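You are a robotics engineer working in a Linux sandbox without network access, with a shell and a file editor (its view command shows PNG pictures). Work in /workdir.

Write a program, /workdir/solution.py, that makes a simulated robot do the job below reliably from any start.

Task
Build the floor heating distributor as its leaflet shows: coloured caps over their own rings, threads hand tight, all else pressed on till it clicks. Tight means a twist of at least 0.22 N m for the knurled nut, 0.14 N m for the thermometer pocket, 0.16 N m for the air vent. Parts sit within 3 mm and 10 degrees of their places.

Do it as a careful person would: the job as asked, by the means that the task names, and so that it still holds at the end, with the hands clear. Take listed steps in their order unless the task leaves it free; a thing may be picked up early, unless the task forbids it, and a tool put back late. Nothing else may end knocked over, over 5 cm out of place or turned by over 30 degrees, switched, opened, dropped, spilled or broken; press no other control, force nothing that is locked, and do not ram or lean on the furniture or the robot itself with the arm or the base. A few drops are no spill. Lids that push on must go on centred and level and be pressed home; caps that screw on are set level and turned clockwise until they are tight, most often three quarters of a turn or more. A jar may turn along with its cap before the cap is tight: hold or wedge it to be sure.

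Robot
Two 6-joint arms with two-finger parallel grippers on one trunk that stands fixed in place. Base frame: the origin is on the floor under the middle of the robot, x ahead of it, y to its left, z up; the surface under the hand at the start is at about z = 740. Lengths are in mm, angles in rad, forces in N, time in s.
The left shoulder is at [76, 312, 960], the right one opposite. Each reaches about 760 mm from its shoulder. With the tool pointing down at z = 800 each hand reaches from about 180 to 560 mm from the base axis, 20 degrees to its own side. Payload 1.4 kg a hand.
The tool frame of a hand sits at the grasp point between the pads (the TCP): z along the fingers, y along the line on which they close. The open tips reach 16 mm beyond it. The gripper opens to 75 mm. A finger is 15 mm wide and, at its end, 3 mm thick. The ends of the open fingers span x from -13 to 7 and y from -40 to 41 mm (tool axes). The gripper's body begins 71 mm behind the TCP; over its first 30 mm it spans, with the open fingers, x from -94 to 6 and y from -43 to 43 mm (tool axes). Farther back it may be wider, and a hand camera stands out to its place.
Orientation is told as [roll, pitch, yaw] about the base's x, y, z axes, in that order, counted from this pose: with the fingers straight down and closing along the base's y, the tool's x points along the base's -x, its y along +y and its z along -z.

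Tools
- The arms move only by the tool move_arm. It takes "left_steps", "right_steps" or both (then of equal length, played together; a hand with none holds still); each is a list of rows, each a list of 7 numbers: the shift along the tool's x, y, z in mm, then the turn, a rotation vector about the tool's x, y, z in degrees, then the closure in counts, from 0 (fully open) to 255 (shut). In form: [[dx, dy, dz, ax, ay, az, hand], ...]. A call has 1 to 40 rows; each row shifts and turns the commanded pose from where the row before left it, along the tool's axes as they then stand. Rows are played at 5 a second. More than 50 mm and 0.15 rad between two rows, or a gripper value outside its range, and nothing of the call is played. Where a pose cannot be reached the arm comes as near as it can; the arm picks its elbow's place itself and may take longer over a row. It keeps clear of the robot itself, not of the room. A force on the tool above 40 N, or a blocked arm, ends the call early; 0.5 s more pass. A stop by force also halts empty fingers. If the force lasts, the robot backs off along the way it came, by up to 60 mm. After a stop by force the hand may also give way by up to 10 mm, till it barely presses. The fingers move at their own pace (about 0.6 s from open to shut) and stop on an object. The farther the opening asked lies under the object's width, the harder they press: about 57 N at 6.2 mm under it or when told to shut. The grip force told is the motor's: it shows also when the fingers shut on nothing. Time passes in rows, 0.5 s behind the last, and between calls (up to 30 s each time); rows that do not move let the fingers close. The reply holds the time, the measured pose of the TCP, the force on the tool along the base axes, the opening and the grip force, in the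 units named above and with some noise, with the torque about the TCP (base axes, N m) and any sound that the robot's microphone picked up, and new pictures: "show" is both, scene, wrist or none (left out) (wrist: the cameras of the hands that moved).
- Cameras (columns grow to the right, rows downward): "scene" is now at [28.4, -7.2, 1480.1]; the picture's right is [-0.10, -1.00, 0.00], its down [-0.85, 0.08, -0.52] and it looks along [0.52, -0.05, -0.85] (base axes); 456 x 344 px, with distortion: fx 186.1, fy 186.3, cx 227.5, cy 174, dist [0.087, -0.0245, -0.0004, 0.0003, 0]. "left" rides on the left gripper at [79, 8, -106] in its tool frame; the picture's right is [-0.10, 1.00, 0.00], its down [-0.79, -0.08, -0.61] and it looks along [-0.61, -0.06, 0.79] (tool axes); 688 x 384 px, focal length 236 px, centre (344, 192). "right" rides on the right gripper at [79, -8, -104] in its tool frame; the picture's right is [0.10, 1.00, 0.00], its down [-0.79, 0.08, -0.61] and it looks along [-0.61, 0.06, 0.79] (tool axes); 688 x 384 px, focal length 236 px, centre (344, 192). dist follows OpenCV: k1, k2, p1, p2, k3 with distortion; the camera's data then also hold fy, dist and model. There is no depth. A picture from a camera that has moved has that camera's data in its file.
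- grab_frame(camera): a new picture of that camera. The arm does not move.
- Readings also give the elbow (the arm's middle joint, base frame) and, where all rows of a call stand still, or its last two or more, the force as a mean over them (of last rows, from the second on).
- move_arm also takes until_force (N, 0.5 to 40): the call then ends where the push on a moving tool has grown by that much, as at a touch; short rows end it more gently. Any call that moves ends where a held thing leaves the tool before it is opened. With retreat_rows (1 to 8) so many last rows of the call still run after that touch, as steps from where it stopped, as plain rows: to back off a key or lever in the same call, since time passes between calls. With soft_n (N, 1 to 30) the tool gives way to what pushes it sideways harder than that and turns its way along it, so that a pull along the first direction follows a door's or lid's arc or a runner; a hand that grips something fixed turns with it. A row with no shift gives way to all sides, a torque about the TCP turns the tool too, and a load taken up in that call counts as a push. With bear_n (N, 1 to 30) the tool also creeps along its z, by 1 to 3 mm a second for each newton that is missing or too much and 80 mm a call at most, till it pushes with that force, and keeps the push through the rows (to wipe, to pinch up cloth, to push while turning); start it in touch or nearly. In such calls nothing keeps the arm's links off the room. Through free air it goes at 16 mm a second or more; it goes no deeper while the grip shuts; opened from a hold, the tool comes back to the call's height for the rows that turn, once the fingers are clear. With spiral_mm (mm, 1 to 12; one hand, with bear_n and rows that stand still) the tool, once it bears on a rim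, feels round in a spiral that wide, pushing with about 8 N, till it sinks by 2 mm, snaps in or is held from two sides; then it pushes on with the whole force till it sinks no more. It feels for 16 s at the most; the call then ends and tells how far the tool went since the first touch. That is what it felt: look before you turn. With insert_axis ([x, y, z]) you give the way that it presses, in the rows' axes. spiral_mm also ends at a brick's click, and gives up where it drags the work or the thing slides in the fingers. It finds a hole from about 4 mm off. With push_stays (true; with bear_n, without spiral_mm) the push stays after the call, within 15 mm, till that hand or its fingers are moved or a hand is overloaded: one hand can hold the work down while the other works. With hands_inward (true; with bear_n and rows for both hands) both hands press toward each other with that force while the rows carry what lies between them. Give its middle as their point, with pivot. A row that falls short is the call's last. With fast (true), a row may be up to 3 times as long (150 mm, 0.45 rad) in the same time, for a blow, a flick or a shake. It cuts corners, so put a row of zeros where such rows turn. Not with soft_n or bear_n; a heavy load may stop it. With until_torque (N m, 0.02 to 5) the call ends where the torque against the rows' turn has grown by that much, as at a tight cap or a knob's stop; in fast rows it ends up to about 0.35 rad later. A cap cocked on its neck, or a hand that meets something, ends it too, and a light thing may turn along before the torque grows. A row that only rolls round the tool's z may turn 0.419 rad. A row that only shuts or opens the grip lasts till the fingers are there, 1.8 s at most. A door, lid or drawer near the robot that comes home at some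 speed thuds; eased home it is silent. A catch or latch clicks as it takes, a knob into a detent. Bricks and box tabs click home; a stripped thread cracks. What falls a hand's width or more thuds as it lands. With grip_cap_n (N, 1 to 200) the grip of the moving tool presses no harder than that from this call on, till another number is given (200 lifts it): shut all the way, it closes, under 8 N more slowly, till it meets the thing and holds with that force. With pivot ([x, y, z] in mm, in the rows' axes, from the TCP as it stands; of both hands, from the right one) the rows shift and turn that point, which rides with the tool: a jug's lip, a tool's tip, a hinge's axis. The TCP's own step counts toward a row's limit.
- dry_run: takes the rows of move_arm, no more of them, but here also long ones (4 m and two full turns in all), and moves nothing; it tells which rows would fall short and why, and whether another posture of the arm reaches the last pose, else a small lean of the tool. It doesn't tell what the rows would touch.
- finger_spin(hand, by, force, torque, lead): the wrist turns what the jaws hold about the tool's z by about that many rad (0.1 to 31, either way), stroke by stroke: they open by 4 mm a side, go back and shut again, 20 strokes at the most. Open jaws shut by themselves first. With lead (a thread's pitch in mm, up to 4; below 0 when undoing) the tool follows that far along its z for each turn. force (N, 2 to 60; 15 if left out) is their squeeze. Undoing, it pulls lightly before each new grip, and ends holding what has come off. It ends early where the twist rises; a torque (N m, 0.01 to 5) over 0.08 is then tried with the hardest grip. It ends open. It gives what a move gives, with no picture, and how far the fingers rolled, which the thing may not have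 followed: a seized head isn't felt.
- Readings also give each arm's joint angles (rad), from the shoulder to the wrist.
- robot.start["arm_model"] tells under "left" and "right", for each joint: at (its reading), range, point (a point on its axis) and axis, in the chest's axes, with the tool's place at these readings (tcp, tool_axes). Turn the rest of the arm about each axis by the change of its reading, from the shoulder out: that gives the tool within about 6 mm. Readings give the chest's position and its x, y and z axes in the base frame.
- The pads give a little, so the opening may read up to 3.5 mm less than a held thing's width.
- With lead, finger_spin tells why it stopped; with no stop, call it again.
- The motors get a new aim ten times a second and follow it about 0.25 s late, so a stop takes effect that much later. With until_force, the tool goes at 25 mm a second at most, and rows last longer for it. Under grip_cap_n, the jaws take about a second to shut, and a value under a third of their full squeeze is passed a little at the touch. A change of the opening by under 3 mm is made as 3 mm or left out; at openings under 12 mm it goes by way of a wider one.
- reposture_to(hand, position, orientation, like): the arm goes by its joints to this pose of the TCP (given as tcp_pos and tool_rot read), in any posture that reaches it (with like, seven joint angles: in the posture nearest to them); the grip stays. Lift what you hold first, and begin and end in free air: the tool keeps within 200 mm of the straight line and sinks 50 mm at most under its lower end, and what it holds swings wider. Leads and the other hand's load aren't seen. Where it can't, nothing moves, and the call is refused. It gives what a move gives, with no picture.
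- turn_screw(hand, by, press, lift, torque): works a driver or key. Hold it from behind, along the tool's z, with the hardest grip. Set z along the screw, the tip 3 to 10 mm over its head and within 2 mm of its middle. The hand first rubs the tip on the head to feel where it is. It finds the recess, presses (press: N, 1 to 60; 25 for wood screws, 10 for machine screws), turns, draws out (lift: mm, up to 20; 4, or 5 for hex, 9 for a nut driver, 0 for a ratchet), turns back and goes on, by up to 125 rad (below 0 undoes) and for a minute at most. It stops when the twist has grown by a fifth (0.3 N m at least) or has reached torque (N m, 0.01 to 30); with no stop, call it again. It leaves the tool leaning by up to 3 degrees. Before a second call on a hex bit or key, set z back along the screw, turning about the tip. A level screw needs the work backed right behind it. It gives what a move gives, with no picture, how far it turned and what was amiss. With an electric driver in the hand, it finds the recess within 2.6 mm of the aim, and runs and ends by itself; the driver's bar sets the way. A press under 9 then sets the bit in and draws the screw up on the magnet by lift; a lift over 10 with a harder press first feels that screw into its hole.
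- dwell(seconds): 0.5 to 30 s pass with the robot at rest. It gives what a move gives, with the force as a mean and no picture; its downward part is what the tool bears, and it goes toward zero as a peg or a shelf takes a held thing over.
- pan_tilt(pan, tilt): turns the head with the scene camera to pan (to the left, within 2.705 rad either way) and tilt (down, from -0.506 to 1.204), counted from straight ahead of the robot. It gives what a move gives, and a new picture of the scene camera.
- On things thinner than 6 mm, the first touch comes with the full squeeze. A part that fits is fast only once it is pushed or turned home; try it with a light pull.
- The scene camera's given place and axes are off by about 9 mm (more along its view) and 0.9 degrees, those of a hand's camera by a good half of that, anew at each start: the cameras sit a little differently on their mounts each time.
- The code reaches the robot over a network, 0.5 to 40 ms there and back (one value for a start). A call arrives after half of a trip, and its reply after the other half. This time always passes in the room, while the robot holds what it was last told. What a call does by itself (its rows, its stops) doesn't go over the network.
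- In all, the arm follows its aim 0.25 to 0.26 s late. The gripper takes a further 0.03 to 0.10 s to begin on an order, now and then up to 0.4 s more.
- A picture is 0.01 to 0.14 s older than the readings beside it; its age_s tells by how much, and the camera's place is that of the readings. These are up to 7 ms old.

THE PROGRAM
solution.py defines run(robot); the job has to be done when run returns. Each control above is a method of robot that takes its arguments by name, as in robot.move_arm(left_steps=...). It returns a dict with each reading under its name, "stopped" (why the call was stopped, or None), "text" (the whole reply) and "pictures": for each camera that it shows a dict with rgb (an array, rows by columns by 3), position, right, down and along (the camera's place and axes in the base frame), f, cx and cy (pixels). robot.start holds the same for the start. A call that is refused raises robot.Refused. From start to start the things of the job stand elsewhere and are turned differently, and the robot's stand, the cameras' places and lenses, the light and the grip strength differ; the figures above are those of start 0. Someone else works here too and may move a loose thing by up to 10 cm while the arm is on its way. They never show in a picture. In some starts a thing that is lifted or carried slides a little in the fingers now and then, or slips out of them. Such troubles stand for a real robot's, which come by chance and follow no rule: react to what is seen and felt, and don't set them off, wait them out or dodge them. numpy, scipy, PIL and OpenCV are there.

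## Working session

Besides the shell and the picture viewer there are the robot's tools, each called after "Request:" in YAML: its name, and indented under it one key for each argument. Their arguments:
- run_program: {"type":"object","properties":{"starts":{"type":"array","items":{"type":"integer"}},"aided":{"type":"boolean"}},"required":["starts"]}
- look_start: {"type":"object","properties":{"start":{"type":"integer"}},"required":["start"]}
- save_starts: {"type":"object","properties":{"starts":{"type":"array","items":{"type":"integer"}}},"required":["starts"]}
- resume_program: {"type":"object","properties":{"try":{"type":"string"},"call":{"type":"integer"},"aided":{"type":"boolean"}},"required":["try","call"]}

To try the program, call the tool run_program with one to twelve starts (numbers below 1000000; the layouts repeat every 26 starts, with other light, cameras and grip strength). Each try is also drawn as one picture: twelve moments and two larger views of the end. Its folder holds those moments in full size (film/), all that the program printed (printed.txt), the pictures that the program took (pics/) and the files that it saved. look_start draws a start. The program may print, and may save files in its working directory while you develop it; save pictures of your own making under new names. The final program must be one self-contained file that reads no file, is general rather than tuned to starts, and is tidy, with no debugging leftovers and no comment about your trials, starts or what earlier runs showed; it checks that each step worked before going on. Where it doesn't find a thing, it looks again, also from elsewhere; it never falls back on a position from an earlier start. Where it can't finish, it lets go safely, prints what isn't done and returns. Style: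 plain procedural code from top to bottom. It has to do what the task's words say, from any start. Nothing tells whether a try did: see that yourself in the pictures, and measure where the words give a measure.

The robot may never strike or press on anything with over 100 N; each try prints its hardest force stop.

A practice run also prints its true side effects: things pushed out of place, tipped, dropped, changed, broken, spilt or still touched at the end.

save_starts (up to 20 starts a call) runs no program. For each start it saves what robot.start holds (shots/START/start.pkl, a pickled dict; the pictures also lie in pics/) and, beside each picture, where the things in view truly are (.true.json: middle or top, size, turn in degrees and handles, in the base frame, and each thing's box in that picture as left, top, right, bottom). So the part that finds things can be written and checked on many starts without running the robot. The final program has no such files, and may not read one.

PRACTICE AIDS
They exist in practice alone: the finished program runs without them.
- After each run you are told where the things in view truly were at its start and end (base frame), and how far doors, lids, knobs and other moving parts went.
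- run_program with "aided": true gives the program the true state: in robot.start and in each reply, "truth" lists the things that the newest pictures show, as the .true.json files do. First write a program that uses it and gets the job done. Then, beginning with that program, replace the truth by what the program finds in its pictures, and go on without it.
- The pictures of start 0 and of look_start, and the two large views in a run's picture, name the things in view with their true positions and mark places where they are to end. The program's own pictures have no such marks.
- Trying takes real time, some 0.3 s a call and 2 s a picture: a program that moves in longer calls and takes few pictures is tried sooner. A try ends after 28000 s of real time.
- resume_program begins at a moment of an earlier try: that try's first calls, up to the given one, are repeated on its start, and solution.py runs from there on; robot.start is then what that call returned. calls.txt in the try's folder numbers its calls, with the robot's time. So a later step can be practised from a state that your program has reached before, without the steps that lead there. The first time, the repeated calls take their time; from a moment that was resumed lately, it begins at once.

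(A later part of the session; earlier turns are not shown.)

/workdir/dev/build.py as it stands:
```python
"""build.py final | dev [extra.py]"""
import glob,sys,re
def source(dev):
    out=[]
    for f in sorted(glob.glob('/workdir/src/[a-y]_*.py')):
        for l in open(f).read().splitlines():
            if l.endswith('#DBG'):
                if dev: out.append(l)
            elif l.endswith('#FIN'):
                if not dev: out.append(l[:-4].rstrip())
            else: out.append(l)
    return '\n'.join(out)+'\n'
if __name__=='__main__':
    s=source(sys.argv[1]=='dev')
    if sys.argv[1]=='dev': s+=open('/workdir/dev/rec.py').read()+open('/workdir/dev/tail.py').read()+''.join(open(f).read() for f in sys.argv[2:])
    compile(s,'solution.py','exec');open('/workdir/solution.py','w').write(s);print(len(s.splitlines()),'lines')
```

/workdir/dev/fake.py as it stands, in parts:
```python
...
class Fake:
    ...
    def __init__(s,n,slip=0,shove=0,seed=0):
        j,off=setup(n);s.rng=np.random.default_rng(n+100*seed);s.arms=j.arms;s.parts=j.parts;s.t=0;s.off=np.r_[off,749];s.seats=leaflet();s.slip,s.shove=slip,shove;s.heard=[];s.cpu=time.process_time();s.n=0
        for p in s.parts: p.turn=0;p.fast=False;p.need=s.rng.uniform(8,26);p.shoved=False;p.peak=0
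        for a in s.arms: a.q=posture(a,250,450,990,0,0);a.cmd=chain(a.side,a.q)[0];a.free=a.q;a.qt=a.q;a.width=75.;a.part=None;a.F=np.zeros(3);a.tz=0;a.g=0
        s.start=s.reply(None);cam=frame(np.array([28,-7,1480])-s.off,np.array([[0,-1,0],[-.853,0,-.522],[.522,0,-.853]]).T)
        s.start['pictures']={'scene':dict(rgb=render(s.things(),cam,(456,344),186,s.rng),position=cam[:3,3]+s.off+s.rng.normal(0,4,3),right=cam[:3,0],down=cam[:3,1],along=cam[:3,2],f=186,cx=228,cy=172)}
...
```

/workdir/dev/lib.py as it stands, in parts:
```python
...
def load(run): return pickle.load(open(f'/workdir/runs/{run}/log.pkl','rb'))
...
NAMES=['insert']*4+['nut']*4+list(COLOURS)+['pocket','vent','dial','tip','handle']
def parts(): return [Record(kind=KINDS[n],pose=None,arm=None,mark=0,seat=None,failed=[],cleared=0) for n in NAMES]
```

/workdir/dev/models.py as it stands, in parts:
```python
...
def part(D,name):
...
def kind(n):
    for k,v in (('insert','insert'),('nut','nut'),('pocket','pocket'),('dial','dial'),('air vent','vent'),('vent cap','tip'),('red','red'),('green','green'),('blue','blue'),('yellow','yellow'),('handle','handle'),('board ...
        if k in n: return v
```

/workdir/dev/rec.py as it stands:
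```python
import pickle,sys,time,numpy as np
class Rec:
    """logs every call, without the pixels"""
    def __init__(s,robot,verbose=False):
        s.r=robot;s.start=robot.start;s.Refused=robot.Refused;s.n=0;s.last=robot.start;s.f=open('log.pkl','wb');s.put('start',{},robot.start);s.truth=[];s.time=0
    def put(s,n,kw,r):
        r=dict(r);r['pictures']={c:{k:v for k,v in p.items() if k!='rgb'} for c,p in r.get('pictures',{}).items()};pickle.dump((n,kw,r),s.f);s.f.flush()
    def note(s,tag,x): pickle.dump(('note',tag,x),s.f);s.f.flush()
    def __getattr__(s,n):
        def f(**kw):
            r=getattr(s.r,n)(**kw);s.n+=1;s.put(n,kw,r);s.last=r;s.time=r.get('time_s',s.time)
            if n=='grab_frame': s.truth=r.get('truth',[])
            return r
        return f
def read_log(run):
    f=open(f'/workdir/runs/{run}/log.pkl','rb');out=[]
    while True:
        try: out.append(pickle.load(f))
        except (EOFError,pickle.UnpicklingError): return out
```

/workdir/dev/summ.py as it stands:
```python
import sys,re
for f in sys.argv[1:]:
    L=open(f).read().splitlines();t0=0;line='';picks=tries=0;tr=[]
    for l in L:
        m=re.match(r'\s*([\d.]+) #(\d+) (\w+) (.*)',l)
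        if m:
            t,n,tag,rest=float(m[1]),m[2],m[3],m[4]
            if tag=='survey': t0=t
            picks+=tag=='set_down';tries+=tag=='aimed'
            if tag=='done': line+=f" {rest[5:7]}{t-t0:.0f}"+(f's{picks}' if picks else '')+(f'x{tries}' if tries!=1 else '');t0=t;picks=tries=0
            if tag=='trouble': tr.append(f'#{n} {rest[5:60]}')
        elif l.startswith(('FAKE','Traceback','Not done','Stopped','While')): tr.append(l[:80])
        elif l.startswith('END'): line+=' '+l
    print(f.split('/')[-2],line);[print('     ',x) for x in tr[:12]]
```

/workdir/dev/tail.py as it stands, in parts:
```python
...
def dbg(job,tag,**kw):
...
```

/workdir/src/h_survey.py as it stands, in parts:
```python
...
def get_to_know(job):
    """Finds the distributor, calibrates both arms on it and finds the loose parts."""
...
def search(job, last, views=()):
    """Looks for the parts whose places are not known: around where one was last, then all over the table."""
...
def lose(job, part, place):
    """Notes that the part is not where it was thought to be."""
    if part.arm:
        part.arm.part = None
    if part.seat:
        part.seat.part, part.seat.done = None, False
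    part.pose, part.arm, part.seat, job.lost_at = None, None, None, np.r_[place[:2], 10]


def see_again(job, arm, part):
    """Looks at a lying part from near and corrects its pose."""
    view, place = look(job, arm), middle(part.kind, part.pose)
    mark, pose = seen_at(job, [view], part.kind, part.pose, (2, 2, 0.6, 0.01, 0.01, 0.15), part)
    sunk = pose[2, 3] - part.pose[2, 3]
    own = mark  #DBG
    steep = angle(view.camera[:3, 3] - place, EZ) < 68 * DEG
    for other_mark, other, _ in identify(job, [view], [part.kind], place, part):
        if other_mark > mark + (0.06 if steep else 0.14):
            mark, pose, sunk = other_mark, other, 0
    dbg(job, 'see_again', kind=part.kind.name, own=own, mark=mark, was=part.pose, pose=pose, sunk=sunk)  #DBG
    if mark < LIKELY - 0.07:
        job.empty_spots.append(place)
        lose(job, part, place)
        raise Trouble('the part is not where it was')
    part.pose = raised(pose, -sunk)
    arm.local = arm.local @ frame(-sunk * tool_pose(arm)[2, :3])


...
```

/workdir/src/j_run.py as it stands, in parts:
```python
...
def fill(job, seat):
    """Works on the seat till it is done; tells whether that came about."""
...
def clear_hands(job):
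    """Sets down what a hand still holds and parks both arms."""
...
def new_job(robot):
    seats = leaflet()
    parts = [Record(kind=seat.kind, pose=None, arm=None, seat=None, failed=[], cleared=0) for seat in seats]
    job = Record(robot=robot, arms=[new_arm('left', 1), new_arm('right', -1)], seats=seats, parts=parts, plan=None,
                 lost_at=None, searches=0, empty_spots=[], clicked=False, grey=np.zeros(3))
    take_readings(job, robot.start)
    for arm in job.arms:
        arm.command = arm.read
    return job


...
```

```bash
cd /workdir/dev && grep -A45 "done kind=dial" /tmp/fake12/out.txt | cut -c1-220; head -c 1500 ex.py; grep -n "start" ex.py | head
```

```text
1646.2 #848 done kind=dial
1646.2 #848 grasp kind=tip arm=right cost=3.42 awkward=0.13 makeshift=False tool=[-199.8 -192.4    9.2]t132h19 width=16.60 pose=[-190.7 -189.3    7.5]t180h-19
1658.7 #851 see_again kind=tip own=1.15 mark=1.15 was=[-190.7 -189.3    7.5]t180h-19 pose=[-190.6 -189.9    7.4]t180h-9 sunk=-0.09 TRUE-EST=[-0.4 -0.1  0.1] t180 y0
1663.1 #855 close_on miss=[ 1.07  0.57 -0.46 -0.    0.01 -0.  ]
1665.8 #858 see_hold kind=tip mark=0.90 loose=0.87 slid=False pose=[-191.3 -189.3   46.7]t179h10 d=[-0.01  0.1  -0.23] a=0.8 TRUE-EST=[-0.2 -0.1  0.1] t179 y0
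1665.8 #858 deliver seat=inf place=3.05
1665.8 #858 set_down kind=tip pose=[-259.9 -201.7   -0.8]t90h105
1673.5 #860 see_hold kind=tip mark=0.96 loose=0.97 slid=False pose=[-261.4 -202.3   24.1]t91h105 d=[ 0.02 -0.03  0.08] a=0.3 TRUE-EST=[ 0.1 -0.2  0.3] t90 y0
1679.6 #866 see_again kind=tip own=0.99 mark=0.99 was=[-260.7 -201.2   -0.8]t90h105 pose=[-260.8 -201.2   -0.6]t90h104 sunk=0.16 TRUE-EST=[ 0.1 -0.2 -0.1] t90 y0
1679.6 #866 grasp kind=tip arm=right cost=1.24 awkward=0.26 makeshift=False tool=[-265.1 -183.9    8.7]t138h-76 width=16.60 pose=[-260.8 -201.2   -0.8]t90h104
1687.4 #868 see_again kind=tip own=0.83 mark=0.90 was=[-260.8 -201.2   -0.8]t90h104 pose=[-264.7 -186.7    0.6]t96h-74 sunk=0 TRUE-EST=[-0.2  0.7 -0.5] t90 y0
1687.4 #868 grasp kind=tip arm=right cost=1.68 awkward=0.32 makeshift=False tool=[-259.4 -203.6    9.1]t138h108 width=16.60 pose=[-264.7 -186.7    0.6]t96h-74
1695.0 #870 see_again kind=tip own=0.63 mark=0.95 was=[-264.7 -186.7    0.6]t96h-74 pose=[-260.7 -201.2   -0.7]t90h104 sunk=0 TRUE-EST=[ 0.  -0.2 -0. ] t90 y0
1695.0 #870 grasp kind=tip arm=right cost=1.53 awkward=0.25 makeshift=False tool=[-265.1 -183.9    8.8]t138h-76 width=16.60 pose=[-260.7 -201.2   -0.7]t90h104
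1702.7 #872 see_again kind=tip own=0.81 mark=0.91 was=[-260.7 -201.2   -0.7]t90h104 pose=[-264.3 -186.6    0.6]t97h-76 sunk=0 TRUE-EST=[-0.3  0.7 -0.5] t90 y0
1702.7 #872 grasp kind=tip arm=right cost=1.64 awkward=0.28 makeshift=False tool=[-260.1 -204.     8.9]t137h103 width=16.60 pose=[-264.3 -186.6    0.6]t97h-76
1710.5 #874 see_again kind=tip own=0.67 mark=1.00 was=[-264.3 -186.6    0.6]t97h-76 pose=[-260.7 -201.1   -0.6]t90h105 sunk=0 TRUE-EST=[ 0.  -0.2 -0. ] t90 y0
tip: the part is not seen clearly.
1710.5 #874 trouble text=the part is not seen clearly
1713.2 #876 grasp kind=tip arm=right cost=1.23 awkward=0.25 makeshift=False tool=[-265.2 -183.9    8.8]t138h-75 width=16.60 pose=[-260.7 -201.1   -0.6]t90h105
1719.9 #878 see_again kind=tip own=0.81 mark=0.90 was=[-260.7 -201.1   -0.6]t90h105 pose=[-264.3 -186.8    0.4]t97h-76 sunk=0 TRUE-EST=[-0.3  0.8 -0.1] t90 y0
1719.9 #878 grasp kind=tip arm=right cost=1.77 awkward=0.32 makeshift=False tool=[-260.4 -203.2    9.2]t143h103 width=16.60 pose=[-264.3 -186.8    0.4]t97h-76
1727.8 #880 see_again kind=tip own=0.78 mark=0.92 was=[-264.3 -186.8    0.4]t97h-76 pose=[-260.6 -201.4   -0.7]t90h105 sunk=0 TRUE-EST=[ 0.   0.  -0.1] t90 y0
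1727.8 #880 grasp kind=tip arm=right cost=1.52 awkward=0.24 makeshift=False tool=[-265.2 -184.2    8.9]t138h-75 width=16.60 pose=[-260.6 -201.4   -0.7]t90h105
1735.6 #882 see_again kind=tip own=0.83 mark=0.91 was=[-260.6 -201.4   -0.7]t90h105 pose=[-264.4 -186.9    0.5]t97h-75 sunk=0 TRUE-EST=[-0.3  1.  -0.3] t90 y0
1735.6 #882 grasp kind=tip arm=right cost=1.73 awkward=0.29 makeshift=False tool=[-259.9 -203.1    9.4]t143h106 width=16.60 pose=[-264.4 -186.9    0.5]t97h-75
1743.4 #884 see_again kind=tip own=0.79 mark=0.97 was=[-264.4 -186.9    0.5]t97h-75 pose=[-260.7 -201.3   -0.7]t90h105 sunk=0 TRUE-EST=[ 0.1 -0.  -0.1] t90 y0
tip: the part is not seen clearly.
1743.4 #884 trouble text=the part is not seen clearly
1746.1 #886 grasp kind=tip arm=right cost=1.23 awkward=0.24 makeshift=False tool=[-265.4 -184.1    8.9]t138h-75 width=16.60 pose=[-260.7 -201.3   -0.7]t90h105
1752.9 #888 see_again kind=tip own=0.82 mark=0.90 was=[-260.7 -201.3   -0.7]t90h105 pose=[-264.4 -186.7    0.4]t97h-75 sunk=0 TRUE-EST=[-0.2  0.8 -0.1] t90 y0
1752.9 #888 grasp kind=tip arm=right cost=1.71 awkward=0.27 makeshift=False tool=[-260.2 -203.     9.2]t143h104 width=16.60 pose=[-264.4 -186.7    0.4]t97h-75
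1760.7 #890 see_again kind=tip own=0.79 mark=0.96 was=[-264.4 -186.7    0.4]t97h-75 pose=[-260.7 -201.4   -0.7]t90h105 sunk=0 TRUE-EST=[ 0.1  0.  -0.1] t90 y0
1760.7 #890 grasp kind=tip arm=right cost=1.52 awkward=0.24 makeshift=False tool=[-265.3 -184.2    8.9]t138h-75 width=16.60 pose=[-260.7 -201.4   -0.7]t90h105
1768.5 #892 see_again kind=tip own=0.82 mark=0.94 was=[-260.7 -201.4   -0.7]t90h105 pose=[-264.3 -186.8    0.5]t97h-76 sunk=0 TRUE-EST=[-0.3  0.8 -0.3] t90 y0
1768.5 #892 grasp kind=tip arm=right cost=1.62 awkward=0.26 makeshift=False tool=[-259.9 -204.1    8.8]t137h104 width=16.60 pose=[-264.3 -186.8    0.5]t97h-76
1776.3 #894 see_again kind=tip own=0.62 mark=0.95 was=[-264.3 -186.8    0.5]t97h-76 pose=[-260.7 -201.2   -0.6]t91h104 sunk=0 TRUE-EST=[ 0.  -0.2 -0. ] t90 y0
tip: the part is not seen clearly.
1776.3 #894 trouble text=the part is not seen clearly
1779.0 #896 grasp kind=tip arm=right cost=1.23 awkward=0.25 makeshift=False tool=[-265.1 -183.8    8.8]t137h-76 width=16.60 pose=[-260.7 -201.2   -0.6]t91h104
1785.8 #898 see_again kind=tip own=0.82 mark=0.91 was=[-260.7 -201.2   -0.6]t91h104 pose=[-264.4 -186.8    0.4]t96h-75 sunk=0 TRUE-EST=[-0.3  0.8 -0.2] t90 y0
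1785.8 #898 grasp kind=tip arm=right cost=1.63 awkward=0.27 makeshift=False tool=[-260.  -204.     8.7]t138h104 width=16.60 pose=[-264.4 -186.8    0.4]t96h-75
1793.6 #900 see_again kind=tip own=0.62 mark=0.94 was=[-264.4 -186.8    0.4]t96h-75 pose=[-260.8 -201.2   -0.6]t91h104 sunk=0 TRUE-EST=[ 0.  -0.2 -0. ] t90 y0
1793.6 #900 grasp kind=tip arm=right cost=1.53 awkward=0.25 makeshift=False tool=[-265.  -183.8    8.8]t137h-76 width=16.60 pose=[-260.8 -201.2   -0.6]t91h104
1801.4 #902 see_again kind=tip own=0.82 mark=0.92 was=[-260.8 -201.2   -0.6]t91h104 pose=[-264.2 -186.8    0.5]t96h-77 sunk=0 TRUE-EST=[-0.3  0.9 -0.4] t90 y0
1801.4 #902 grasp kind=tip arm=right cost=1.62 awkward=0.26 makeshift=False tool=[-260. -204.    9.]t138h104 width=16.60 pose=[-264.2 -186.8    0.5]t96h-77
from lib import *
from rec import Rec
def pinch(point,heading,tilt,pad=(-1,0,5)): return leaning(point,heading,tilt*DEG)@frame(-np.array(pad,float))
def goto(job,arm,T,z=140):
    A=tool_pose(arm)
    if A[2,3]<z-20: glide(job,arm,raised(A,z-A[2,3]),pace=25,rest=0)
    U=raised(T,max(0,z-T[2,3]));assert room(arm,U)>0,room(arm,U);sweep(job,arm,motor_joints(arm,U)[0],30);glide(job,arm,T,pace=20)
def peek(job,arm,tag,names=()):
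    v=look(job,arm);T=job.robot.log[-1][2].get('truth',[])
    print('LOOK',len(job.robot.log),tag,v.located,round(getattr(v,'fit',0),2),'tool',tool_pose(arm)[:3,3],[(short(t['name']),W(job.s,t['centre']).tolist(),t['tilt'],t['yaw']) for t in T if short(t['name']) in names and (abs(W(job.s,t['centre'])[0])<40 or length(W(job.s,t['centre'])-tool_pose(arm)[:3,3])<50)],flush=True)
    return v
def pos(arm): return tool_pose(arm)[:3,3]
def pick(job,arm,P,tilt,width,heading=None,pad=(-1,0,5),force=200):
    G=pinch(P,heading_to(arm,P) if heading is None else heading,tilt,pad);arm.grip=counts(width)
    goto(job,arm,raised(G,45));look(job,arm);glide(job,arm,G);print('at',pos(arm)-G[:3,3]);set_grip(job,arm,0,force);print('gripped',pos(arm)-G[:3,3]);arm.part=1
    glide(job,arm,raised(G,40))
VERB=[True]
def wrap(f):
    def run(robot):
        sys.stdout=open('out.txt','w');robot=Rec(robot,VERB[0]);job=cached(robot)
        try: f(job,robot,*job.arms)
        finally: robot.save([vars(a) for a in job.arms])
    return run

def tau_of(a):
    T,P,A=chain(a.side,a.47:def sound(job): return [l for l in job.reply['text'].split('\n') if l.startswith('heard')] or ''
79:            sys.stdout=open('out.txt','w');robot=Rec(robot,VERB[0]);job=new_job(robot,robot.start);job.s=int(run.split('start')[-1].split('_')[0])
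80:            job.arms=[Record(**a) for a in load(run)[2]];take_readings(job,robot.start)
```

```bash
cd /workdir && python3 - <<'E'
def sub(f,a,b,n=1):
    s=open('src/'+f).read();assert s.count(a)>=1,(f,a);open('src/'+f,'w').write(s.replace(a,b))
sub('h_survey.py','if other_mark > mark + (0.06 if steep else 0.14):','if other_mark > mark + (0.18 if part.placed else 0.06 if steep else 0.14):')
sub('h_survey.py','part.pose, part.arm, part.seat, job.lost_at = None, None, None, np.r_[place[:2], 10]','part.pose, part.arm, part.seat, part.placed = None, None, None, False\n    job.lost_at = np.r_[place[:2], 10]')
sub('i_skills.py','''        see_again(job, arm, part)


# ----''','''        part.placed = not arm.makeshift
        see_again(job, arm, part)


# ----''')
sub('j_run.py','seat=None, failed=[], cleared=0)','seat=None, placed=False, failed=[], cleared=0)')
E
sed -i 's/seat=None,failed=\[\]/seat=None,placed=False,failed=[]/' dev/lib.py; ls shots | head -30 | tr '\n' ' '; python3 -c "
import json;print(json.load(open('/workdir/shots/3/pics/000_scene.true.json'))['things'][:3])"; grep -rn "layout\|def which" dev/src_v1/*.py dev/ex.py dev/base.py | head
```

```text
0 1 10 11 12 13 14 15 16 17 18 19 2 20 21 22 23 24 25 3 4 5 6 7 8 9 [{'name': 'valve insert', 'centre': [508.0, 295.0, 770.0], 'size': [23.0, 23.0, 60.0], 'yaw': -137.0, 'tilt': 0, 'foot_top_z': [740.0, 800.0], 'box': [121, 226, 129, 236]}, {'name': 'valve insert', 'centre': [689.0, 177.0, 779.0], 'size': [23.0, 23.0, 60.0], 'yaw': 109.0, 'tilt': 0, 'foot_top_z': [749.0, 809.0], 'box': [155, 187, 160, 196]}, {'name': 'valve insert', 'centre': [496.0, 348.0, 770.0], 'size': [23.0, 23.0, 60.0], 'yaw': 65.0, 'tilt': 0, 'foot_top_z': [740.0, 800.0], 'box': [105, 232, 115, 241]}]
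```

```bash
cd /workdir && python3 - <<'E'
s=open('dev/rec.py').read()
s=s.replace("            if n=='grab_frame': s.truth","            for l in r['text'].splitlines():\n                if l.startswith('heard'): print(f'{s.time:6.1f} #{s.n}',l,flush=True)\n            if s.time>s.limit: raise TimeoutError\n            if n=='grab_frame': s.truth").replace("s.truth=[];s.time=0","s.truth=[];s.time=0;s.limit=1e9")
open('dev/rec.py','w').write(s)
E
cat > dev/sub.py <<'E'

import json
def layout_of(robot):
    if 'truth' not in robot.start: return robot.r.layout
    mine={tuple(t['centre']) for t in robot.start['truth']}
    return max(range(26),key=lambda s:len(mine&{tuple(t['centre']) for t in json.load(open(f'/workdir/shots/{s}/pics/000_scene.true.json'))['things']}))
def main(robot):
    job=new_job(robot);L=layout_of(robot);print('layout',L);robot.limit=LIMIT;want=SUB[L];job.L=L
    job.seats=[job.seats[k] for k in want]+[s for k,s in enumerate(job.seats) if k not in want]
    views=get_to_know(job)
    dbg(job,'found',parts=[(p.kind.name,p.pose,getattr(p,'mark',0)) for p in job.parts],arms=[vars(a) for a in job.arms])
    search(job,np.array([-200.,0,10]),views);del views
    for seat in job.seats[:len(want)]:
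        if not fill(job,seat): break
    clear_hands(job)
E
cat > dev/x1.py <<'E'
LIMIT=620
A,B,C=[12,14,16],[13,15,16],[0,1,4,8]
SUB={3:A,2:A,14:A,19:A,12:B,0:B,18:B,7:B,1:C,4:C,9:C,5:C}
push0=push
def push(job,arm,tool,point,forces):
    if job.L==9 and forces==(6,): forces=(5,10,15,19,23,27,31,35)
    return push0(job,arm,tool,point,forces)
E
cat dev/sub.py dev/x1.py > /tmp/x.py; cd dev; sed -i 's/s.t=0;s.off/s.layout=n;s.t=0;s.off/' fake.py; (OMP_NUM_THREADS=1 python3 fake.py 12 0 0 /tmp/x.py & OMP_NUM_THREADS=1 python3 fake.py 9 0 0 /tmp/x.py; wait) ; python3 summ.py /tmp/fake9/out.txt /tmp/fake12/out.txt; cd ..; python3 dev/build.py dev dev/sub.py dev/x1.py
```

```text
fake9  in58 in64x4 nu173 re36 END 402.8 real 34 cpu 34
fake12  ve153 ti62s1 ha66s1 END 350.5 real 30 cpu 30
2027 lines
```

Request:
run_program:
  starts: [3,2,14,19,12,0,18,7,1,4,9,5]
  aided: true

```text
start 3: the program ran to its end; ended at 469 s after 235 calls; force stops 0; side effects: none; picture: runs/018_start3/film.png
truly, at the start (base frame, mm): valve insert middle [508.0, 295.0, 770.0], turned -137.0 degrees; valve insert middle [689.0, 177.0, 779.0], turned 109.0 degrees; valve insert middle [496.0, 348.0, 770.0], turned 65.0 degrees; valve insert middle [624.0, 408.0, 770.0], turned 73.0 degrees; knurled nut middle [646.0, -479.0, 758.0], turned -33.0 degrees; knurled nut middle [433.0, -499.0, 749.0], turned -49.0 degrees; knurled nut middle [516.0, -536.0, 754.0], turned 167.0 degrees; knurled nut middle [580.0, -525.0, 758.0], turned -161.0 degrees; red valve cap middle [435.0, -12.0, 751.0], turned 40.0 degrees; yellow valve cap middle [567.0, 221.0, 760.0], turned 132.0 degrees; green valve cap middle [520.0, -391.0, 757.0], turned -123.0 degrees; blue valve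 cap middle [482.0, -163.0, 751.0], turned 28.0 degrees; thermometer pocket middle [503.0, 202.0, 751.0], turned 100.0 degrees; dial thermometer middle [547.0, 14.0, 771.0], turned -102.0 degrees; air vent middle [663.0, -366.0, 765.0], turned 4.0 degrees; vent cap middle [447.0, -238.0, 748.0], turned 128.0 degrees
truly, at the end (base frame, mm): valve insert middle [508.0, 295.0, 770.0], turned -137.0 degrees; valve insert middle [689.0, 177.0, 779.0], turned 109.0 degrees; valve insert middle [496.0, 348.0, 770.0], turned 65.0 degrees; valve insert middle [624.0, 408.0, 770.0], turned 73.0 degrees; knurled nut middle [646.0, -479.0, 758.0], turned -33.0 degrees; knurled nut middle [433.0, -499.0, 749.0], turned -49.0 degrees; knurled nut middle [516.0, -536.0, 754.0], turned 167.0 degrees; knurled nut middle [580.0, -525.0, 758.0], turned -161.0 degrees; red valve cap middle [435.0, -12.0, 751.0], turned 40.0 degrees; yellow valve cap middle [567.0, 221.0, 760.0], turned 132.0 degrees; green valve cap middle [519.0, -391.0, 757.0], turned -124.0 degrees; blue valve cap middle [482.0, -163.0, 751.0], turned 28.0 degrees; thermometer pocket middle [689.0, 40.0, 798.0], turned 36.0 degrees; dial thermometer middle [689.0, 40.0, 811.0], turned 52.0 degrees; air vent middle [663.0, -366.0, 765.0], turned 4.0 degrees; vent cap middle [447.0, -238.0, 748.0], turned 128.0 degrees

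start 2: the program ran to its end; ended at 388 s after 201 calls; force stops 1, the hardest at 43 N; side effects: none; picture: runs/018_start2/film.png
truly, at the start (base frame, mm): valve insert middle [367.0, 463.0, 752.0], turned 52.0 degrees; valve insert middle [567.0, 395.0, 779.0], turned -16.0 degrees; valve insert middle [405.0, 198.0, 770.0], turned -131.0 degrees; knurled nut middle [457.0, -285.0, 758.0], turned -90.0 degrees; knurled nut middle [442.0, -345.0, 758.0], turned 26.0 degrees; knurled nut middle [524.0, -285.0, 758.0], turned -90.0 degrees; knurled nut middle [524.0, -352.0, 758.0], turned -90.0 degrees; red valve cap middle [369.0, 31.0, 751.0], turned -157.0 degrees; yellow valve cap middle [619.0, 385.0, 760.0], turned -114.0 degrees; green valve cap middle [374.0, -262.0, 751.0], turned -177.0 degrees; blue valve cap middle [440.0, -4.0, 760.0], turned 31.0 degrees; thermometer pocket middle [392.0, 379.0, 751.0], turned 40.0 degrees; dial thermometer middle [361.0, 349.0, 762.0], turned 84.0 degrees; air vent middle [609.0, -223.0, 765.0], turned 178.0 degrees; vent cap middle [299.0, -74.0, 748.0], turned 83.0 degrees; butterfly handle middle [404.0, -107.0, 749.0], turned 114.0 degrees
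truly, at the end (base frame, mm): valve insert middle [367.0, 463.0, 752.0], turned 52.0 degrees; valve insert middle [567.0, 395.0, 779.0], turned -16.0 degrees; valve insert middle [405.0, 198.0, 770.0], turned -131.0 degrees; valve insert middle [608.0, 465.0, 779.0], turned -179.0 degrees; knurled nut middle [457.0, -285.0, 758.0], turned -90.0 degrees; knurled nut middle [442.0, -345.0, 758.0], turned 27.0 degrees; knurled nut middle [524.0, -285.0, 758.0], turned -90.0 degrees; knurled nut middle [524.0, -352.0, 758.0], turned -90.0 degrees; red valve cap middle [369.0, 31.0, 751.0], turned -157.0 degrees; yellow valve cap middle [619.0, 385.0, 760.0], turned -114.0 degrees; green valve cap middle [374.0, -262.0, 751.0], turned -177.0 degrees; blue valve cap middle [440.0, -4.0, 760.0], turned 31.0 degrees; thermometer pocket middle [589.0, 190.0, 798.0], turned -100.0 degrees; dial thermometer middle [589.0, 190.0, 811.0], turned 27.0 degrees; air vent middle [609.0, -223.0, 765.0], turned 178.0 degrees; vent cap middle [299.0, -74.0, 748.0], turned 83.0 degrees

start 14: the program ran to its end; ended at 561 s after 314 calls; force stops 0; side effects: none; picture: runs/018_start14/film.png
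truly, at the start (base frame, mm): valve insert middle [616.0, 469.0, 770.0], turned 23.0 degrees; valve insert middle [639.0, 276.0, 779.0], turned -106.0 degrees; valve insert middle [427.0, 319.0, 770.0], turned 176.0 degrees; valve insert middle [589.0, 516.0, 770.0], turned -85.0 degrees; knurled nut middle [421.0, -351.0, 749.0], turned -1.0 degrees; knurled nut middle [541.0, -424.0, 758.0], turned -121.0 degrees; knurled nut middle [574.0, -335.0, 758.0], turned -90.0 degrees; knurled nut middle [607.0, -434.0, 758.0], turned 37.0 degrees; red valve cap middle [363.0, -16.0, 751.0], turned -157.0 degrees; yellow valve cap middle [368.0, 173.0, 751.0], turned -131.0 degrees; green valve cap middle [433.0, -130.0, 751.0], turned 161.0 degrees; blue valve cap middle [481.0, 55.0, 760.0], turned 152.0 degrees; thermometer pocket middle [624.0, 328.0, 762.0], turned 124.0 degrees; dial thermometer middle [446.0, 427.0, 762.0], turned -75.0 degrees; air vent middle [506.0, -351.0, 765.0], turned 155.0 degrees; vent cap middle [504.0, -175.0, 757.0], turned 126.0 degrees
truly, at the end (base frame, mm): valve insert middle [616.0, 469.0, 770.0], turned 23.0 degrees; valve insert middle [639.0, 276.0, 779.0], turned -106.0 degrees; valve insert middle [426.0, 332.0, 752.0], turned 179.0 degrees; valve insert middle [589.0, 516.0, 770.0], turned -85.0 degrees; knurled nut middle [421.0, -351.0, 749.0], turned -1.0 degrees; knurled nut middle [541.0, -424.0, 758.0], turned -121.0 degrees; knurled nut middle [574.0, -335.0, 758.0], turned -90.0 degrees; knurled nut middle [607.0, -434.0, 758.0], turned 37.0 degrees; red valve cap middle [363.0, -16.0, 751.0], turned -157.0 degrees; yellow valve cap middle [367.0, 173.0, 751.0], turned -131.0 degrees; green valve cap middle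 [433.0, -130.0, 751.0], turned 161.0 degrees; blue valve cap middle [481.0, 55.0, 760.0], turned 152.0 degrees; thermometer pocket middle [639.0, 140.0, 798.0], turned 76.0 degrees; dial thermometer middle [639.0, 140.0, 811.0], turned -113.0 degrees; air vent middle [509.0, -345.0, 765.0], turned 67.0 degrees; vent cap middle [504.0, -175.0, 757.0], turned 127.0 degrees

start 19: the program ran to its end; ended at 484 s after 267 calls; force stops 0; side effects: none; picture: runs/018_start19/film.png
truly, at the start (base frame, mm): valve insert middle [571.0, 395.0, 770.0], turned 42.0 degrees; valve insert middle [484.0, 291.0, 780.0], turned -87.0 degrees; valve insert middle [652.0, 351.0, 779.0], turned -135.0 degrees; valve insert middle [464.0, 36.0, 770.0], turned 64.0 degrees; knurled nut middle [401.0, -477.0, 749.0], turned -152.0 degrees; knurled nut middle [491.0, -550.0, 754.0], turned 0.0 degrees; knurled nut middle [574.0, -435.0, 758.0], turned -90.0 degrees; knurled nut middle [574.0, -502.0, 758.0], turned -90.0 degrees; red valve cap middle [435.0, -133.0, 751.0], turned -116.0 degrees; yellow valve cap middle [407.0, 28.0, 751.0], turned -18.0 degrees; green valve cap middle [467.0, -228.0, 757.0], turned 33.0 degrees; blue valve cap middle [528.0, -67.0, 760.0], turned -143.0 degrees; thermometer pocket middle [605.0, 245.0, 762.0], turned 123.0 degrees; dial thermometer middle [511.0, 214.0, 771.0], turned 133.0 degrees; air vent middle [613.0, -361.0, 765.0], turned -148.0 degrees; vent cap middle [506.0, -343.0, 757.0], turned 54.0 degrees
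truly, at the end (base frame, mm): valve insert middle [571.0, 395.0, 770.0], turned 42.0 degrees; valve insert middle [481.0, 291.0, 779.0], turned -86.0 degrees; valve insert middle [652.0, 351.0, 779.0], turned -135.0 degrees; valve insert middle [464.0, 36.0, 770.0], turned 64.0 degrees; knurled nut middle [401.0, -477.0, 749.0], turned -152.0 degrees; knurled nut middle [491.0, -550.0, 754.0], turned -1.0 degrees; knurled nut middle [574.0, -435.0, 758.0], turned -90.0 degrees; knurled nut middle [574.0, -502.0, 758.0], turned -90.0 degrees; red valve cap middle [435.0, -133.0, 751.0], turned -116.0 degrees; yellow valve cap middle [407.0, 28.0, 751.0], turned -18.0 degrees; green valve cap middle [466.0, -228.0, 757.0], turned 33.0 degrees; blue valve cap middle [528.0, -67.0, 760.0], turned -143.0 degrees; thermometer pocket middle [639.0, 40.0, 798.0], turned 65.0 degrees; dial thermometer middle [639.0, 40.0, 811.0], turned 144.0 degrees; air vent middle [611.0, -361.0, 765.0], turned -176.0 degrees; vent cap middle [506.0, -343.0, 757.0], turned 54.0 degrees

start 12: the program ran to its end; ended at 621 s after 328 calls; force stops 1, the hardest at 40 N; side effects: wj wing is still touched; picture: runs/018_start12/film.png
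truly, at the start (base frame, mm): valve insert middle [449.0, 340.0, 770.0], turned -38.0 degrees; valve insert middle [527.0, 215.0, 779.0], turned -165.0 degrees; valve insert middle [561.0, 556.0, 770.0], turned -41.0 degrees; valve insert middle [655.0, 449.0, 779.0], turned -15.0 degrees; knurled nut middle [549.0, -345.0, 758.0], turned 171.0 degrees; knurled nut middle [473.0, -387.0, 754.0], turned 138.0 degrees; knurled nut middle [581.0, -266.0, 758.0], turned -180.0 degrees; knurled nut middle [443.0, -292.0, 749.0], turned 34.0 degrees; red valve cap middle [413.0, -7.0, 751.0], turned 49.0 degrees; yellow valve cap middle [625.0, 334.0, 760.0], turned 161.0 degrees; green valve cap middle [421.0, -81.0, 751.0], turned -86.0 degrees; blue valve cap middle [495.0, 120.0, 760.0], turned -40.0 degrees; thermometer pocket middle [420.0, 277.0, 753.0], turned 139.0 degrees; dial thermometer middle [511.0, 317.0, 771.0], turned 53.0 degrees; air vent middle [518.0, -272.0, 765.0], turned 74.0 degrees; vent cap middle [449.0, -154.0, 748.0], turned 30.0 degrees
truly, at the end (base frame, mm): valve insert middle [449.0, 340.0, 770.0], turned -38.0 degrees; valve insert middle [527.0, 215.0, 779.0], turned -165.0 degrees; valve insert middle [655.0, 449.0, 779.0], turned -15.0 degrees; knurled nut middle [549.0, -345.0, 758.0], turned 171.0 degrees; knurled nut middle [472.0, -387.0, 754.0], turned 138.0 degrees; knurled nut middle [581.0, -266.0, 758.0], turned -180.0 degrees; knurled nut middle [446.0, -287.0, 749.0], turned 32.0 degrees; red valve cap middle [413.0, -7.0, 751.0], turned 49.0 degrees; yellow valve cap middle [625.0, 334.0, 760.0], turned 161.0 degrees; green valve cap middle [421.0, -81.0, 751.0], turned -86.0 degrees; blue valve cap middle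 [495.0, 120.0, 760.0], turned -40.0 degrees; thermometer pocket middle [420.0, 277.0, 753.0], turned 139.0 degrees; dial thermometer middle [511.0, 317.0, 771.0], turned 53.0 degrees; air vent middle [639.0, -120.0, 827.0], turned -159.0 degrees; vent cap middle [639.0, -120.0, 858.0], turned -80.0 degrees; butterfly handle middle [640.0, 253.0, 821.0], turned -89.0 degrees

start 0: the program ran to its end; ended at 625 s after 329 calls; force stops 6, the hardest at 53 N; side effects: none; picture: runs/018_start0/film.png
truly, at the start (base frame, mm): valve insert middle [700.0, 298.0, 779.0], turned 93.0 degrees; valve insert middle [658.0, 429.0, 770.0], turned -64.0 degrees; valve insert middle [697.0, 381.0, 779.0], turned 141.0 degrees; valve insert middle [566.0, 247.0, 779.0], turned -163.0 degrees; knurled nut middle [484.0, -433.0, 749.0], turned -64.0 degrees; knurled nut middle [563.0, -426.0, 758.0], turned -11.0 degrees; knurled nut middle [658.0, -380.0, 758.0], turned 101.0 degrees; knurled nut middle [652.0, -468.0, 758.0], turned -50.0 degrees; red valve cap middle [556.0, 4.0, 760.0], turned 162.0 degrees; yellow valve cap middle [382.0, 248.0, 751.0], turned -124.0 degrees; green valve cap middle [473.0, -140.0, 751.0], turned 67.0 degrees; blue valve cap middle [475.0, 6.0, 751.0], turned 18.0 degrees; thermometer pocket middle [485.0, 190.0, 753.0], turned -51.0 degrees; dial thermometer middle [469.0, 75.0, 762.0], turned -163.0 degrees; air vent middle [557.0, -371.0, 765.0], turned 41.0 degrees; vent cap middle [532.0, -142.0, 757.0], turned 174.0 degrees
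truly, at the end (base frame, mm): valve insert middle [700.0, 298.0, 779.0], turned 92.0 degrees; valve insert middle [658.0, 429.0, 770.0], turned -64.0 degrees; valve insert middle [697.0, 381.0, 779.0], turned 141.0 degrees; valve insert middle [566.0, 247.0, 779.0], turned -163.0 degrees; knurled nut middle [484.0, -433.0, 749.0], turned -64.0 degrees; knurled nut middle [658.0, -380.0, 758.0], turned 101.0 degrees; knurled nut middle [652.0, -468.0, 758.0], turned -50.0 degrees; red valve cap middle [556.0, 4.0, 760.0], turned 162.0 degrees; yellow valve cap middle [382.0, 248.0, 751.0], turned -124.0 degrees; green valve cap middle [473.0, -140.0, 751.0], turned 67.0 degrees; blue valve cap middle [475.0, 6.0, 751.0], turned 18.0 degrees; thermometer pocket middle [485.0, 190.0, 753.0], turned -51.0 degrees; dial thermometer middle [469.0, 75.0, 762.0], turned -163.0 degrees; air vent middle [689.0, -220.0, 827.0], turned 172.0 degrees; vent cap middle [388.0, -177.0, 748.0], turned -1.0 degrees; butterfly handle middle [505.0, -279.0, 749.0], turned 114.0 degrees

start 18: the program ran to its end; ended at 440 s after 226 calls; force stops 0; side effects: none; picture: runs/018_start18/film.png
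truly, at the start (base frame, mm): valve insert middle [580.0, 380.0, 779.0], turned 19.0 degrees; valve insert middle [409.0, 475.0, 770.0], turned 179.0 degrees; valve insert middle [591.0, 553.0, 779.0], turned 147.0 degrees; valve insert middle [451.0, 398.0, 779.0], turned -134.0 degrees; knurled nut middle [457.0, -235.0, 758.0], turned -90.0 degrees; knurled nut middle [340.0, -282.0, 749.0], turned -59.0 degrees; knurled nut middle [504.0, -293.0, 758.0], turned -148.0 degrees; knurled nut middle [558.0, -303.0, 758.0], turned -92.0 degrees; red valve cap middle [393.0, 32.0, 751.0], turned -108.0 degrees; yellow valve cap middle [384.0, 275.0, 751.0], turned 56.0 degrees; green valve cap middle [309.0, 0.0, 751.0], turned -102.0 degrees; blue valve cap middle [424.0, 122.0, 759.0], turned -48.0 degrees; thermometer pocket middle [443.0, 581.0, 753.0], turned 118.0 degrees; dial thermometer middle [622.0, 436.0, 771.0], turned 155.0 degrees; air vent middle [407.0, -252.0, 756.0], turned -97.0 degrees; vent cap middle [498.0, -137.0, 757.0], turned 59.0 degrees
truly, at the end (base frame, mm): valve insert middle [580.0, 380.0, 779.0], turned 19.0 degrees; valve insert middle [409.0, 475.0, 770.0], turned 179.0 degrees; valve insert middle [591.0, 553.0, 779.0], turned 147.0 degrees; valve insert middle [451.0, 398.0, 779.0], turned -134.0 degrees; knurled nut middle [457.0, -235.0, 758.0], turned -90.0 degrees; knurled nut middle [340.0, -282.0, 749.0], turned -59.0 degrees; knurled nut middle [504.0, -293.0, 758.0], turned -148.0 degrees; knurled nut middle [558.0, -303.0, 758.0], turned -92.0 degrees; red valve cap middle [393.0, 32.0, 751.0], turned -108.0 degrees; yellow valve cap middle [384.0, 275.0, 751.0], turned 56.0 degrees; green valve cap middle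 [309.0, 0.0, 751.0], turned -102.0 degrees; blue valve cap middle [423.0, 122.0, 758.0], turned -48.0 degrees; thermometer pocket middle [443.0, 581.0, 753.0], turned 118.0 degrees; dial thermometer middle [622.0, 436.0, 771.0], turned 155.0 degrees; air vent middle [589.0, -70.0, 827.0], turned -145.0 degrees; vent cap middle [589.0, -70.0, 858.0], turned 95.0 degrees

start 7: the program ran to its end; ended at 435 s after 224 calls; force stops 0; side effects: none; picture: runs/018_start7/film.png
truly, at the start (base frame, mm): valve insert middle [504.0, 419.0, 770.0], turned -114.0 degrees; valve insert middle [526.0, 274.0, 779.0], turned -157.0 degrees; valve insert middle [656.0, 323.0, 779.0], turned 146.0 degrees; valve insert middle [525.0, 119.0, 779.0], turned -28.0 degrees; knurled nut middle [598.0, -488.0, 758.0], turned 0.0 degrees; knurled nut middle [523.0, -379.0, 758.0], turned 65.0 degrees; knurled nut middle [588.0, -426.0, 758.0], turned -134.0 degrees; knurled nut middle [372.0, -382.0, 749.0], turned 157.0 degrees; red valve cap middle [384.0, -103.0, 751.0], turned 111.0 degrees; yellow valve cap middle [470.0, 269.0, 757.0], turned -178.0 degrees; green valve cap middle [391.0, -169.0, 751.0], turned -6.0 degrees; blue valve cap middle [510.0, -103.0, 760.0], turned -5.0 degrees; thermometer pocket middle [432.0, 406.0, 753.0], turned 162.0 degrees; dial thermometer middle [410.0, 334.0, 762.0], turned 142.0 degrees; air vent middle [575.0, -310.0, 785.0], turned -90.0 degrees; vent cap middle [509.0, -210.0, 757.0], turned -125.0 degrees
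truly, at the end (base frame, mm): valve insert middle [504.0, 419.0, 770.0], turned -114.0 degrees; valve insert middle [526.0, 274.0, 779.0], turned -157.0 degrees; valve insert middle [656.0, 323.0, 779.0], turned 146.0 degrees; valve insert middle [525.0, 119.0, 779.0], turned -28.0 degrees; knurled nut middle [598.0, -488.0, 758.0], turned 0.0 degrees; knurled nut middle [523.0, -379.0, 758.0], turned 66.0 degrees; knurled nut middle [588.0, -426.0, 758.0], turned -134.0 degrees; knurled nut middle [372.0, -382.0, 749.0], turned 157.0 degrees; red valve cap middle [384.0, -103.0, 751.0], turned 111.0 degrees; yellow valve cap middle [470.0, 269.0, 757.0], turned -178.0 degrees; green valve cap middle [391.0, -169.0, 751.0], turned -6.0 degrees; blue valve cap middle [510.0, -103.0, 760.0], turned -5.0 degrees; thermometer pocket middle [432.0, 406.0, 753.0], turned 162.0 degrees; dial thermometer middle [410.0, 334.0, 762.0], turned 142.0 degrees; air vent middle [641.0, -220.0, 827.0], turned -77.0 degrees; vent cap middle [641.0, -220.0, 858.0], turned -128.0 degrees

start 1: the program ran to its end; ended at 360 s after 192 calls; force stops 0; side effects: none; picture: runs/018_start1/film.png
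truly, at the start (base frame, mm): valve insert middle [455.0, 412.0, 770.0], turned 47.0 degrees; valve insert middle [446.0, 189.0, 770.0], turned 15.0 degrees; valve insert middle [516.0, 296.0, 779.0], turned 49.0 degrees; valve insert middle [510.0, 246.0, 779.0], turned 179.0 degrees; knurled nut middle [577.0, -318.0, 758.0], turned -162.0 degrees; knurled nut middle [518.0, -328.0, 758.0], turned -119.0 degrees; knurled nut middle [306.0, -339.0, 749.0], turned -37.0 degrees; knurled nut middle [486.0, -436.0, 756.0], turned -71.0 degrees; red valve cap middle [426.0, 89.0, 751.0], turned -86.0 degrees; yellow valve cap middle [673.0, 369.0, 760.0], turned 77.0 degrees; green valve cap middle [390.0, -102.0, 751.0], turned 126.0 degrees; blue valve cap middle [450.0, -21.0, 751.0], turned -154.0 degrees; thermometer pocket middle [606.0, 370.0, 762.0], turned -173.0 degrees; dial thermometer middle [416.0, 316.0, 762.0], turned -180.0 degrees; air vent middle [575.0, -260.0, 785.0], turned -90.0 degrees; vent cap middle [542.0, -160.0, 757.0], turned 85.0 degrees
truly, at the end (base frame, mm): valve insert middle [639.0, 17.0, 825.0], turned 3.0 degrees; valve insert middle [638.0, 79.0, 825.0], turned 7.0 degrees; valve insert middle [515.0, 296.0, 779.0], turned 49.0 degrees; valve insert middle [509.0, 246.0, 779.0], turned 179.0 degrees; knurled nut middle [577.0, -318.0, 758.0], turned -162.0 degrees; knurled nut middle [518.0, -328.0, 758.0], turned -119.0 degrees; knurled nut middle [639.0, 79.0, 818.0], turned -1.0 degrees; knurled nut middle [486.0, -437.0, 756.0], turned -71.0 degrees; red valve cap middle [638.0, 79.0, 853.0], turned -77.0 degrees; yellow valve cap middle [672.0, 369.0, 760.0], turned 77.0 degrees; green valve cap middle [390.0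, -102.0, 751.0], turned 126.0 degrees; blue valve cap middle [450.0, -21.0, 751.0], turned -154.0 degrees; thermometer pocket middle [605.0, 371.0, 762.0], turned -173.0 degrees; dial thermometer middle [416.0, 316.0, 762.0], turned -180.0 degrees; air vent middle [575.0, -260.0, 785.0], turned -90.0 degrees; vent cap middle [542.0, -160.0, 757.0], turned 85.0 degrees

start 4: the program ran to its end; ended at 372 s after 206 calls; force stops 0; side effects: none; picture: runs/018_start4/film.png
truly, at the start (base frame, mm): valve insert middle [400.0, 273.0, 752.0], turned 101.0 degrees; valve insert middle [481.0, 256.0, 779.0], turned 167.0 degrees; valve insert middle [517.0, 593.0, 770.0], turned 57.0 degrees; valve insert middle [623.0, 460.0, 779.0], turned 176.0 degrees; knurled nut middle [502.0, -334.0, 758.0], turned 51.0 degrees; knurled nut middle [348.0, -279.0, 749.0], turned -138.0 degrees; knurled nut middle [604.0, -248.0, 758.0], turned 172.0 degrees; knurled nut middle [583.0, -346.0, 756.0], turned 136.0 degrees; red valve cap middle [418.0, 160.0, 751.0], turned -85.0 degrees; yellow valve cap middle [326.0, 466.0, 751.0], turned 11.0 degrees; green valve cap middle [335.0, -100.0, 751.0], turned 171.0 degrees; blue valve cap middle [487.0, 128.0, 760.0], turned 43.0 degrees; thermometer pocket middle [491.0, 377.0, 762.0], turned 155.0 degrees; dial thermometer middle [635.0, 542.0, 771.0], turned 15.0 degrees; air vent middle [433.0, -236.0, 756.0], turned 96.0 degrees; vent cap middle [442.0, -175.0, 748.0], turned -172.0 degrees
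truly, at the end (base frame, mm): valve insert middle [400.0, 273.0, 752.0], turned 101.0 degrees; valve insert middle [481.0, 256.0, 779.0], turned 167.0 degrees; valve insert middle [640.0, 116.0, 825.0], turned 8.0 degrees; valve insert middle [639.0, 178.0, 825.0], turned 148.0 degrees; knurled nut middle [502.0, -334.0, 758.0], turned 51.0 degrees; knurled nut middle [639.0, 178.0, 818.0], turned -95.0 degrees; knurled nut middle [604.0, -248.0, 758.0], turned 172.0 degrees; knurled nut middle [583.0, -346.0, 756.0], turned 136.0 degrees; red valve cap middle [639.0, 178.0, 853.0], turned -76.0 degrees; yellow valve cap middle [326.0, 466.0, 751.0], turned 11.0 degrees; green valve cap middle [335.0, -100.0, 751.0], turned 171.0 degrees; blue valve cap middle [487.0, 128.0, 760.0], turned 43.0 degrees; thermometer pocket middle [491.0, 377.0, 762.0], turned 155.0 degrees; dial thermometer middle [635.0, 542.0, 771.0], turned 15.0 degrees; air vent middle [433.0, -236.0, 756.0], turned 96.0 degrees; vent cap middle [442.0, -175.0, 748.0], turned -172.0 degrees

start 9: the program ran to its end; ended at 398 s after 198 calls; force stops 0; side effects: none; picture: runs/018_start9/film.png
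truly, at the start (base frame, mm): valve insert middle [584.0, 463.0, 752.0], turned -151.0 degrees; valve insert middle [494.0, 399.0, 779.0], turned -161.0 degrees; valve insert middle [454.0, 282.0, 770.0], turned 38.0 degrees; valve insert middle [423.0, 338.0, 770.0], turned -106.0 degrees; knurled nut middle [546.0, -410.0, 758.0], turned -26.0 degrees; knurled nut middle [352.0, -429.0, 749.0], turned -82.0 degrees; knurled nut middle [415.0, -390.0, 749.0], turned 94.0 degrees; knurled nut middle [577.0, -496.0, 756.0], turned 70.0 degrees; red valve cap middle [468.0, -13.0, 757.0], turned -128.0 degrees; yellow valve cap middle [371.0, 93.0, 751.0], turned -169.0 degrees; green valve cap middle [360.0, -196.0, 751.0], turned -65.0 degrees; blue valve cap middle [382.0, -83.0, 751.0], turned 27.0 degrees; thermometer pocket middle [516.0, 273.0, 762.0], turned -109.0 degrees; dial thermometer middle [655.0, 240.0, 771.0], turned 106.0 degrees; air vent middle [575.0, -310.0, 785.0], turned -90.0 degrees; vent cap middle [432.0, -187.0, 748.0], turned 29.0 degrees
truly, at the end (base frame, mm): valve insert middle [584.0, 463.0, 752.0], turned -151.0 degrees; valve insert middle [494.0, 399.0, 779.0], turned -161.0 degrees; valve insert middle [639.0, -34.0, 825.0], turned 15.0 degrees; valve insert middle [639.0, 28.0, 825.0], turned -138.0 degrees; knurled nut middle [639.0, 28.0, 818.0], turned -26.0 degrees; knurled nut middle [352.0, -429.0, 749.0], turned -82.0 degrees; knurled nut middle [415.0, -390.0, 749.0], turned 94.0 degrees; knurled nut middle [577.0, -496.0, 756.0], turned 70.0 degrees; red valve cap middle [639.0, 28.0, 853.0], turned -21.0 degrees; yellow valve cap middle [371.0, 93.0, 751.0], turned -169.0 degrees; green valve cap middle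 [360.0, -196.0, 751.0], turned -65.0 degrees; blue valve cap middle [382.0, -83.0, 751.0], turned 27.0 degrees; thermometer pocket middle [516.0, 273.0, 762.0], turned -109.0 degrees; dial thermometer middle [655.0, 240.0, 771.0], turned 106.0 degrees; air vent middle [575.0, -310.0, 785.0], turned -90.0 degrees; vent cap middle [432.0, -187.0, 748.0], turned 29.0 degrees

start 5: the program ran to its end; ended at 399 s after 197 calls; force stops 0; side effects: none; picture: runs/018_start5/film.png
truly, at the start (base frame, mm): valve insert middle [698.0, 359.0, 779.0], turned 73.0 degrees; valve insert middle [514.0, 103.0, 770.0], turned 68.0 degrees; valve insert middle [486.0, 179.0, 770.0], turned 16.0 degrees; valve insert middle [513.0, 479.0, 770.0], turned 107.0 degrees; knurled nut middle [537.0, -355.0, 758.0], turned 105.0 degrees; knurled nut middle [608.0, -434.0, 758.0], turned 168.0 degrees; knurled nut middle [435.0, -372.0, 749.0], turned -92.0 degrees; knurled nut middle [653.0, -379.0, 758.0], turned -18.0 degrees; red valve cap middle [450.0, 83.0, 751.0], turned -71.0 degrees; yellow valve cap middle [374.0, 230.0, 751.0], turned 142.0 degrees; green valve cap middle [457.0, -114.0, 751.0], turned -16.0 degrees; blue valve cap middle [436.0, -16.0, 751.0], turned -37.0 degrees; thermometer pocket middle [680.0, 270.0, 762.0], turned 27.0 degrees; dial thermometer middle [626.0, 334.0, 771.0], turned 156.0 degrees; air vent middle [659.0, -318.0, 765.0], turned 70.0 degrees; vent cap middle [457.0, -294.0, 748.0], turned 78.0 degrees
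truly, at the end (base frame, mm): valve insert middle [698.0, 359.0, 779.0], turned 73.0 degrees; valve insert middle [689.0, 78.0, 825.0], turned 73.0 degrees; valve insert middle [486.0, 179.0, 770.0], turned 16.0 degrees; valve insert middle [689.0, 16.0, 825.0], turned 45.0 degrees; knurled nut middle [537.0, -355.0, 758.0], turned 105.0 degrees; knurled nut middle [608.0, -434.0, 758.0], turned 168.0 degrees; knurled nut middle [689.0, 78.0, 818.0], turned -67.0 degrees; knurled nut middle [653.0, -379.0, 758.0], turned -18.0 degrees; red valve cap middle [689.0, 78.0, 853.0], turned -63.0 degrees; yellow valve cap middle [374.0, 230.0, 751.0], turned 142.0 degrees; green valve cap middle [457.0, -114.0, 751.0], turned -16.0 degrees; blue valve cap middle [436.0, -16.0, 751.0], turned -37.0 degrees; thermometer pocket middle [680.0, 270.0, 762.0], turned 27.0 degrees; dial thermometer middle [626.0, 334.0, 771.0], turned 156.0 degrees; air vent middle [654.0, -314.0, 765.0], turned 148.0 degrees; vent cap middle [457.0, -294.0, 748.0], turned 78.0 degrees
```

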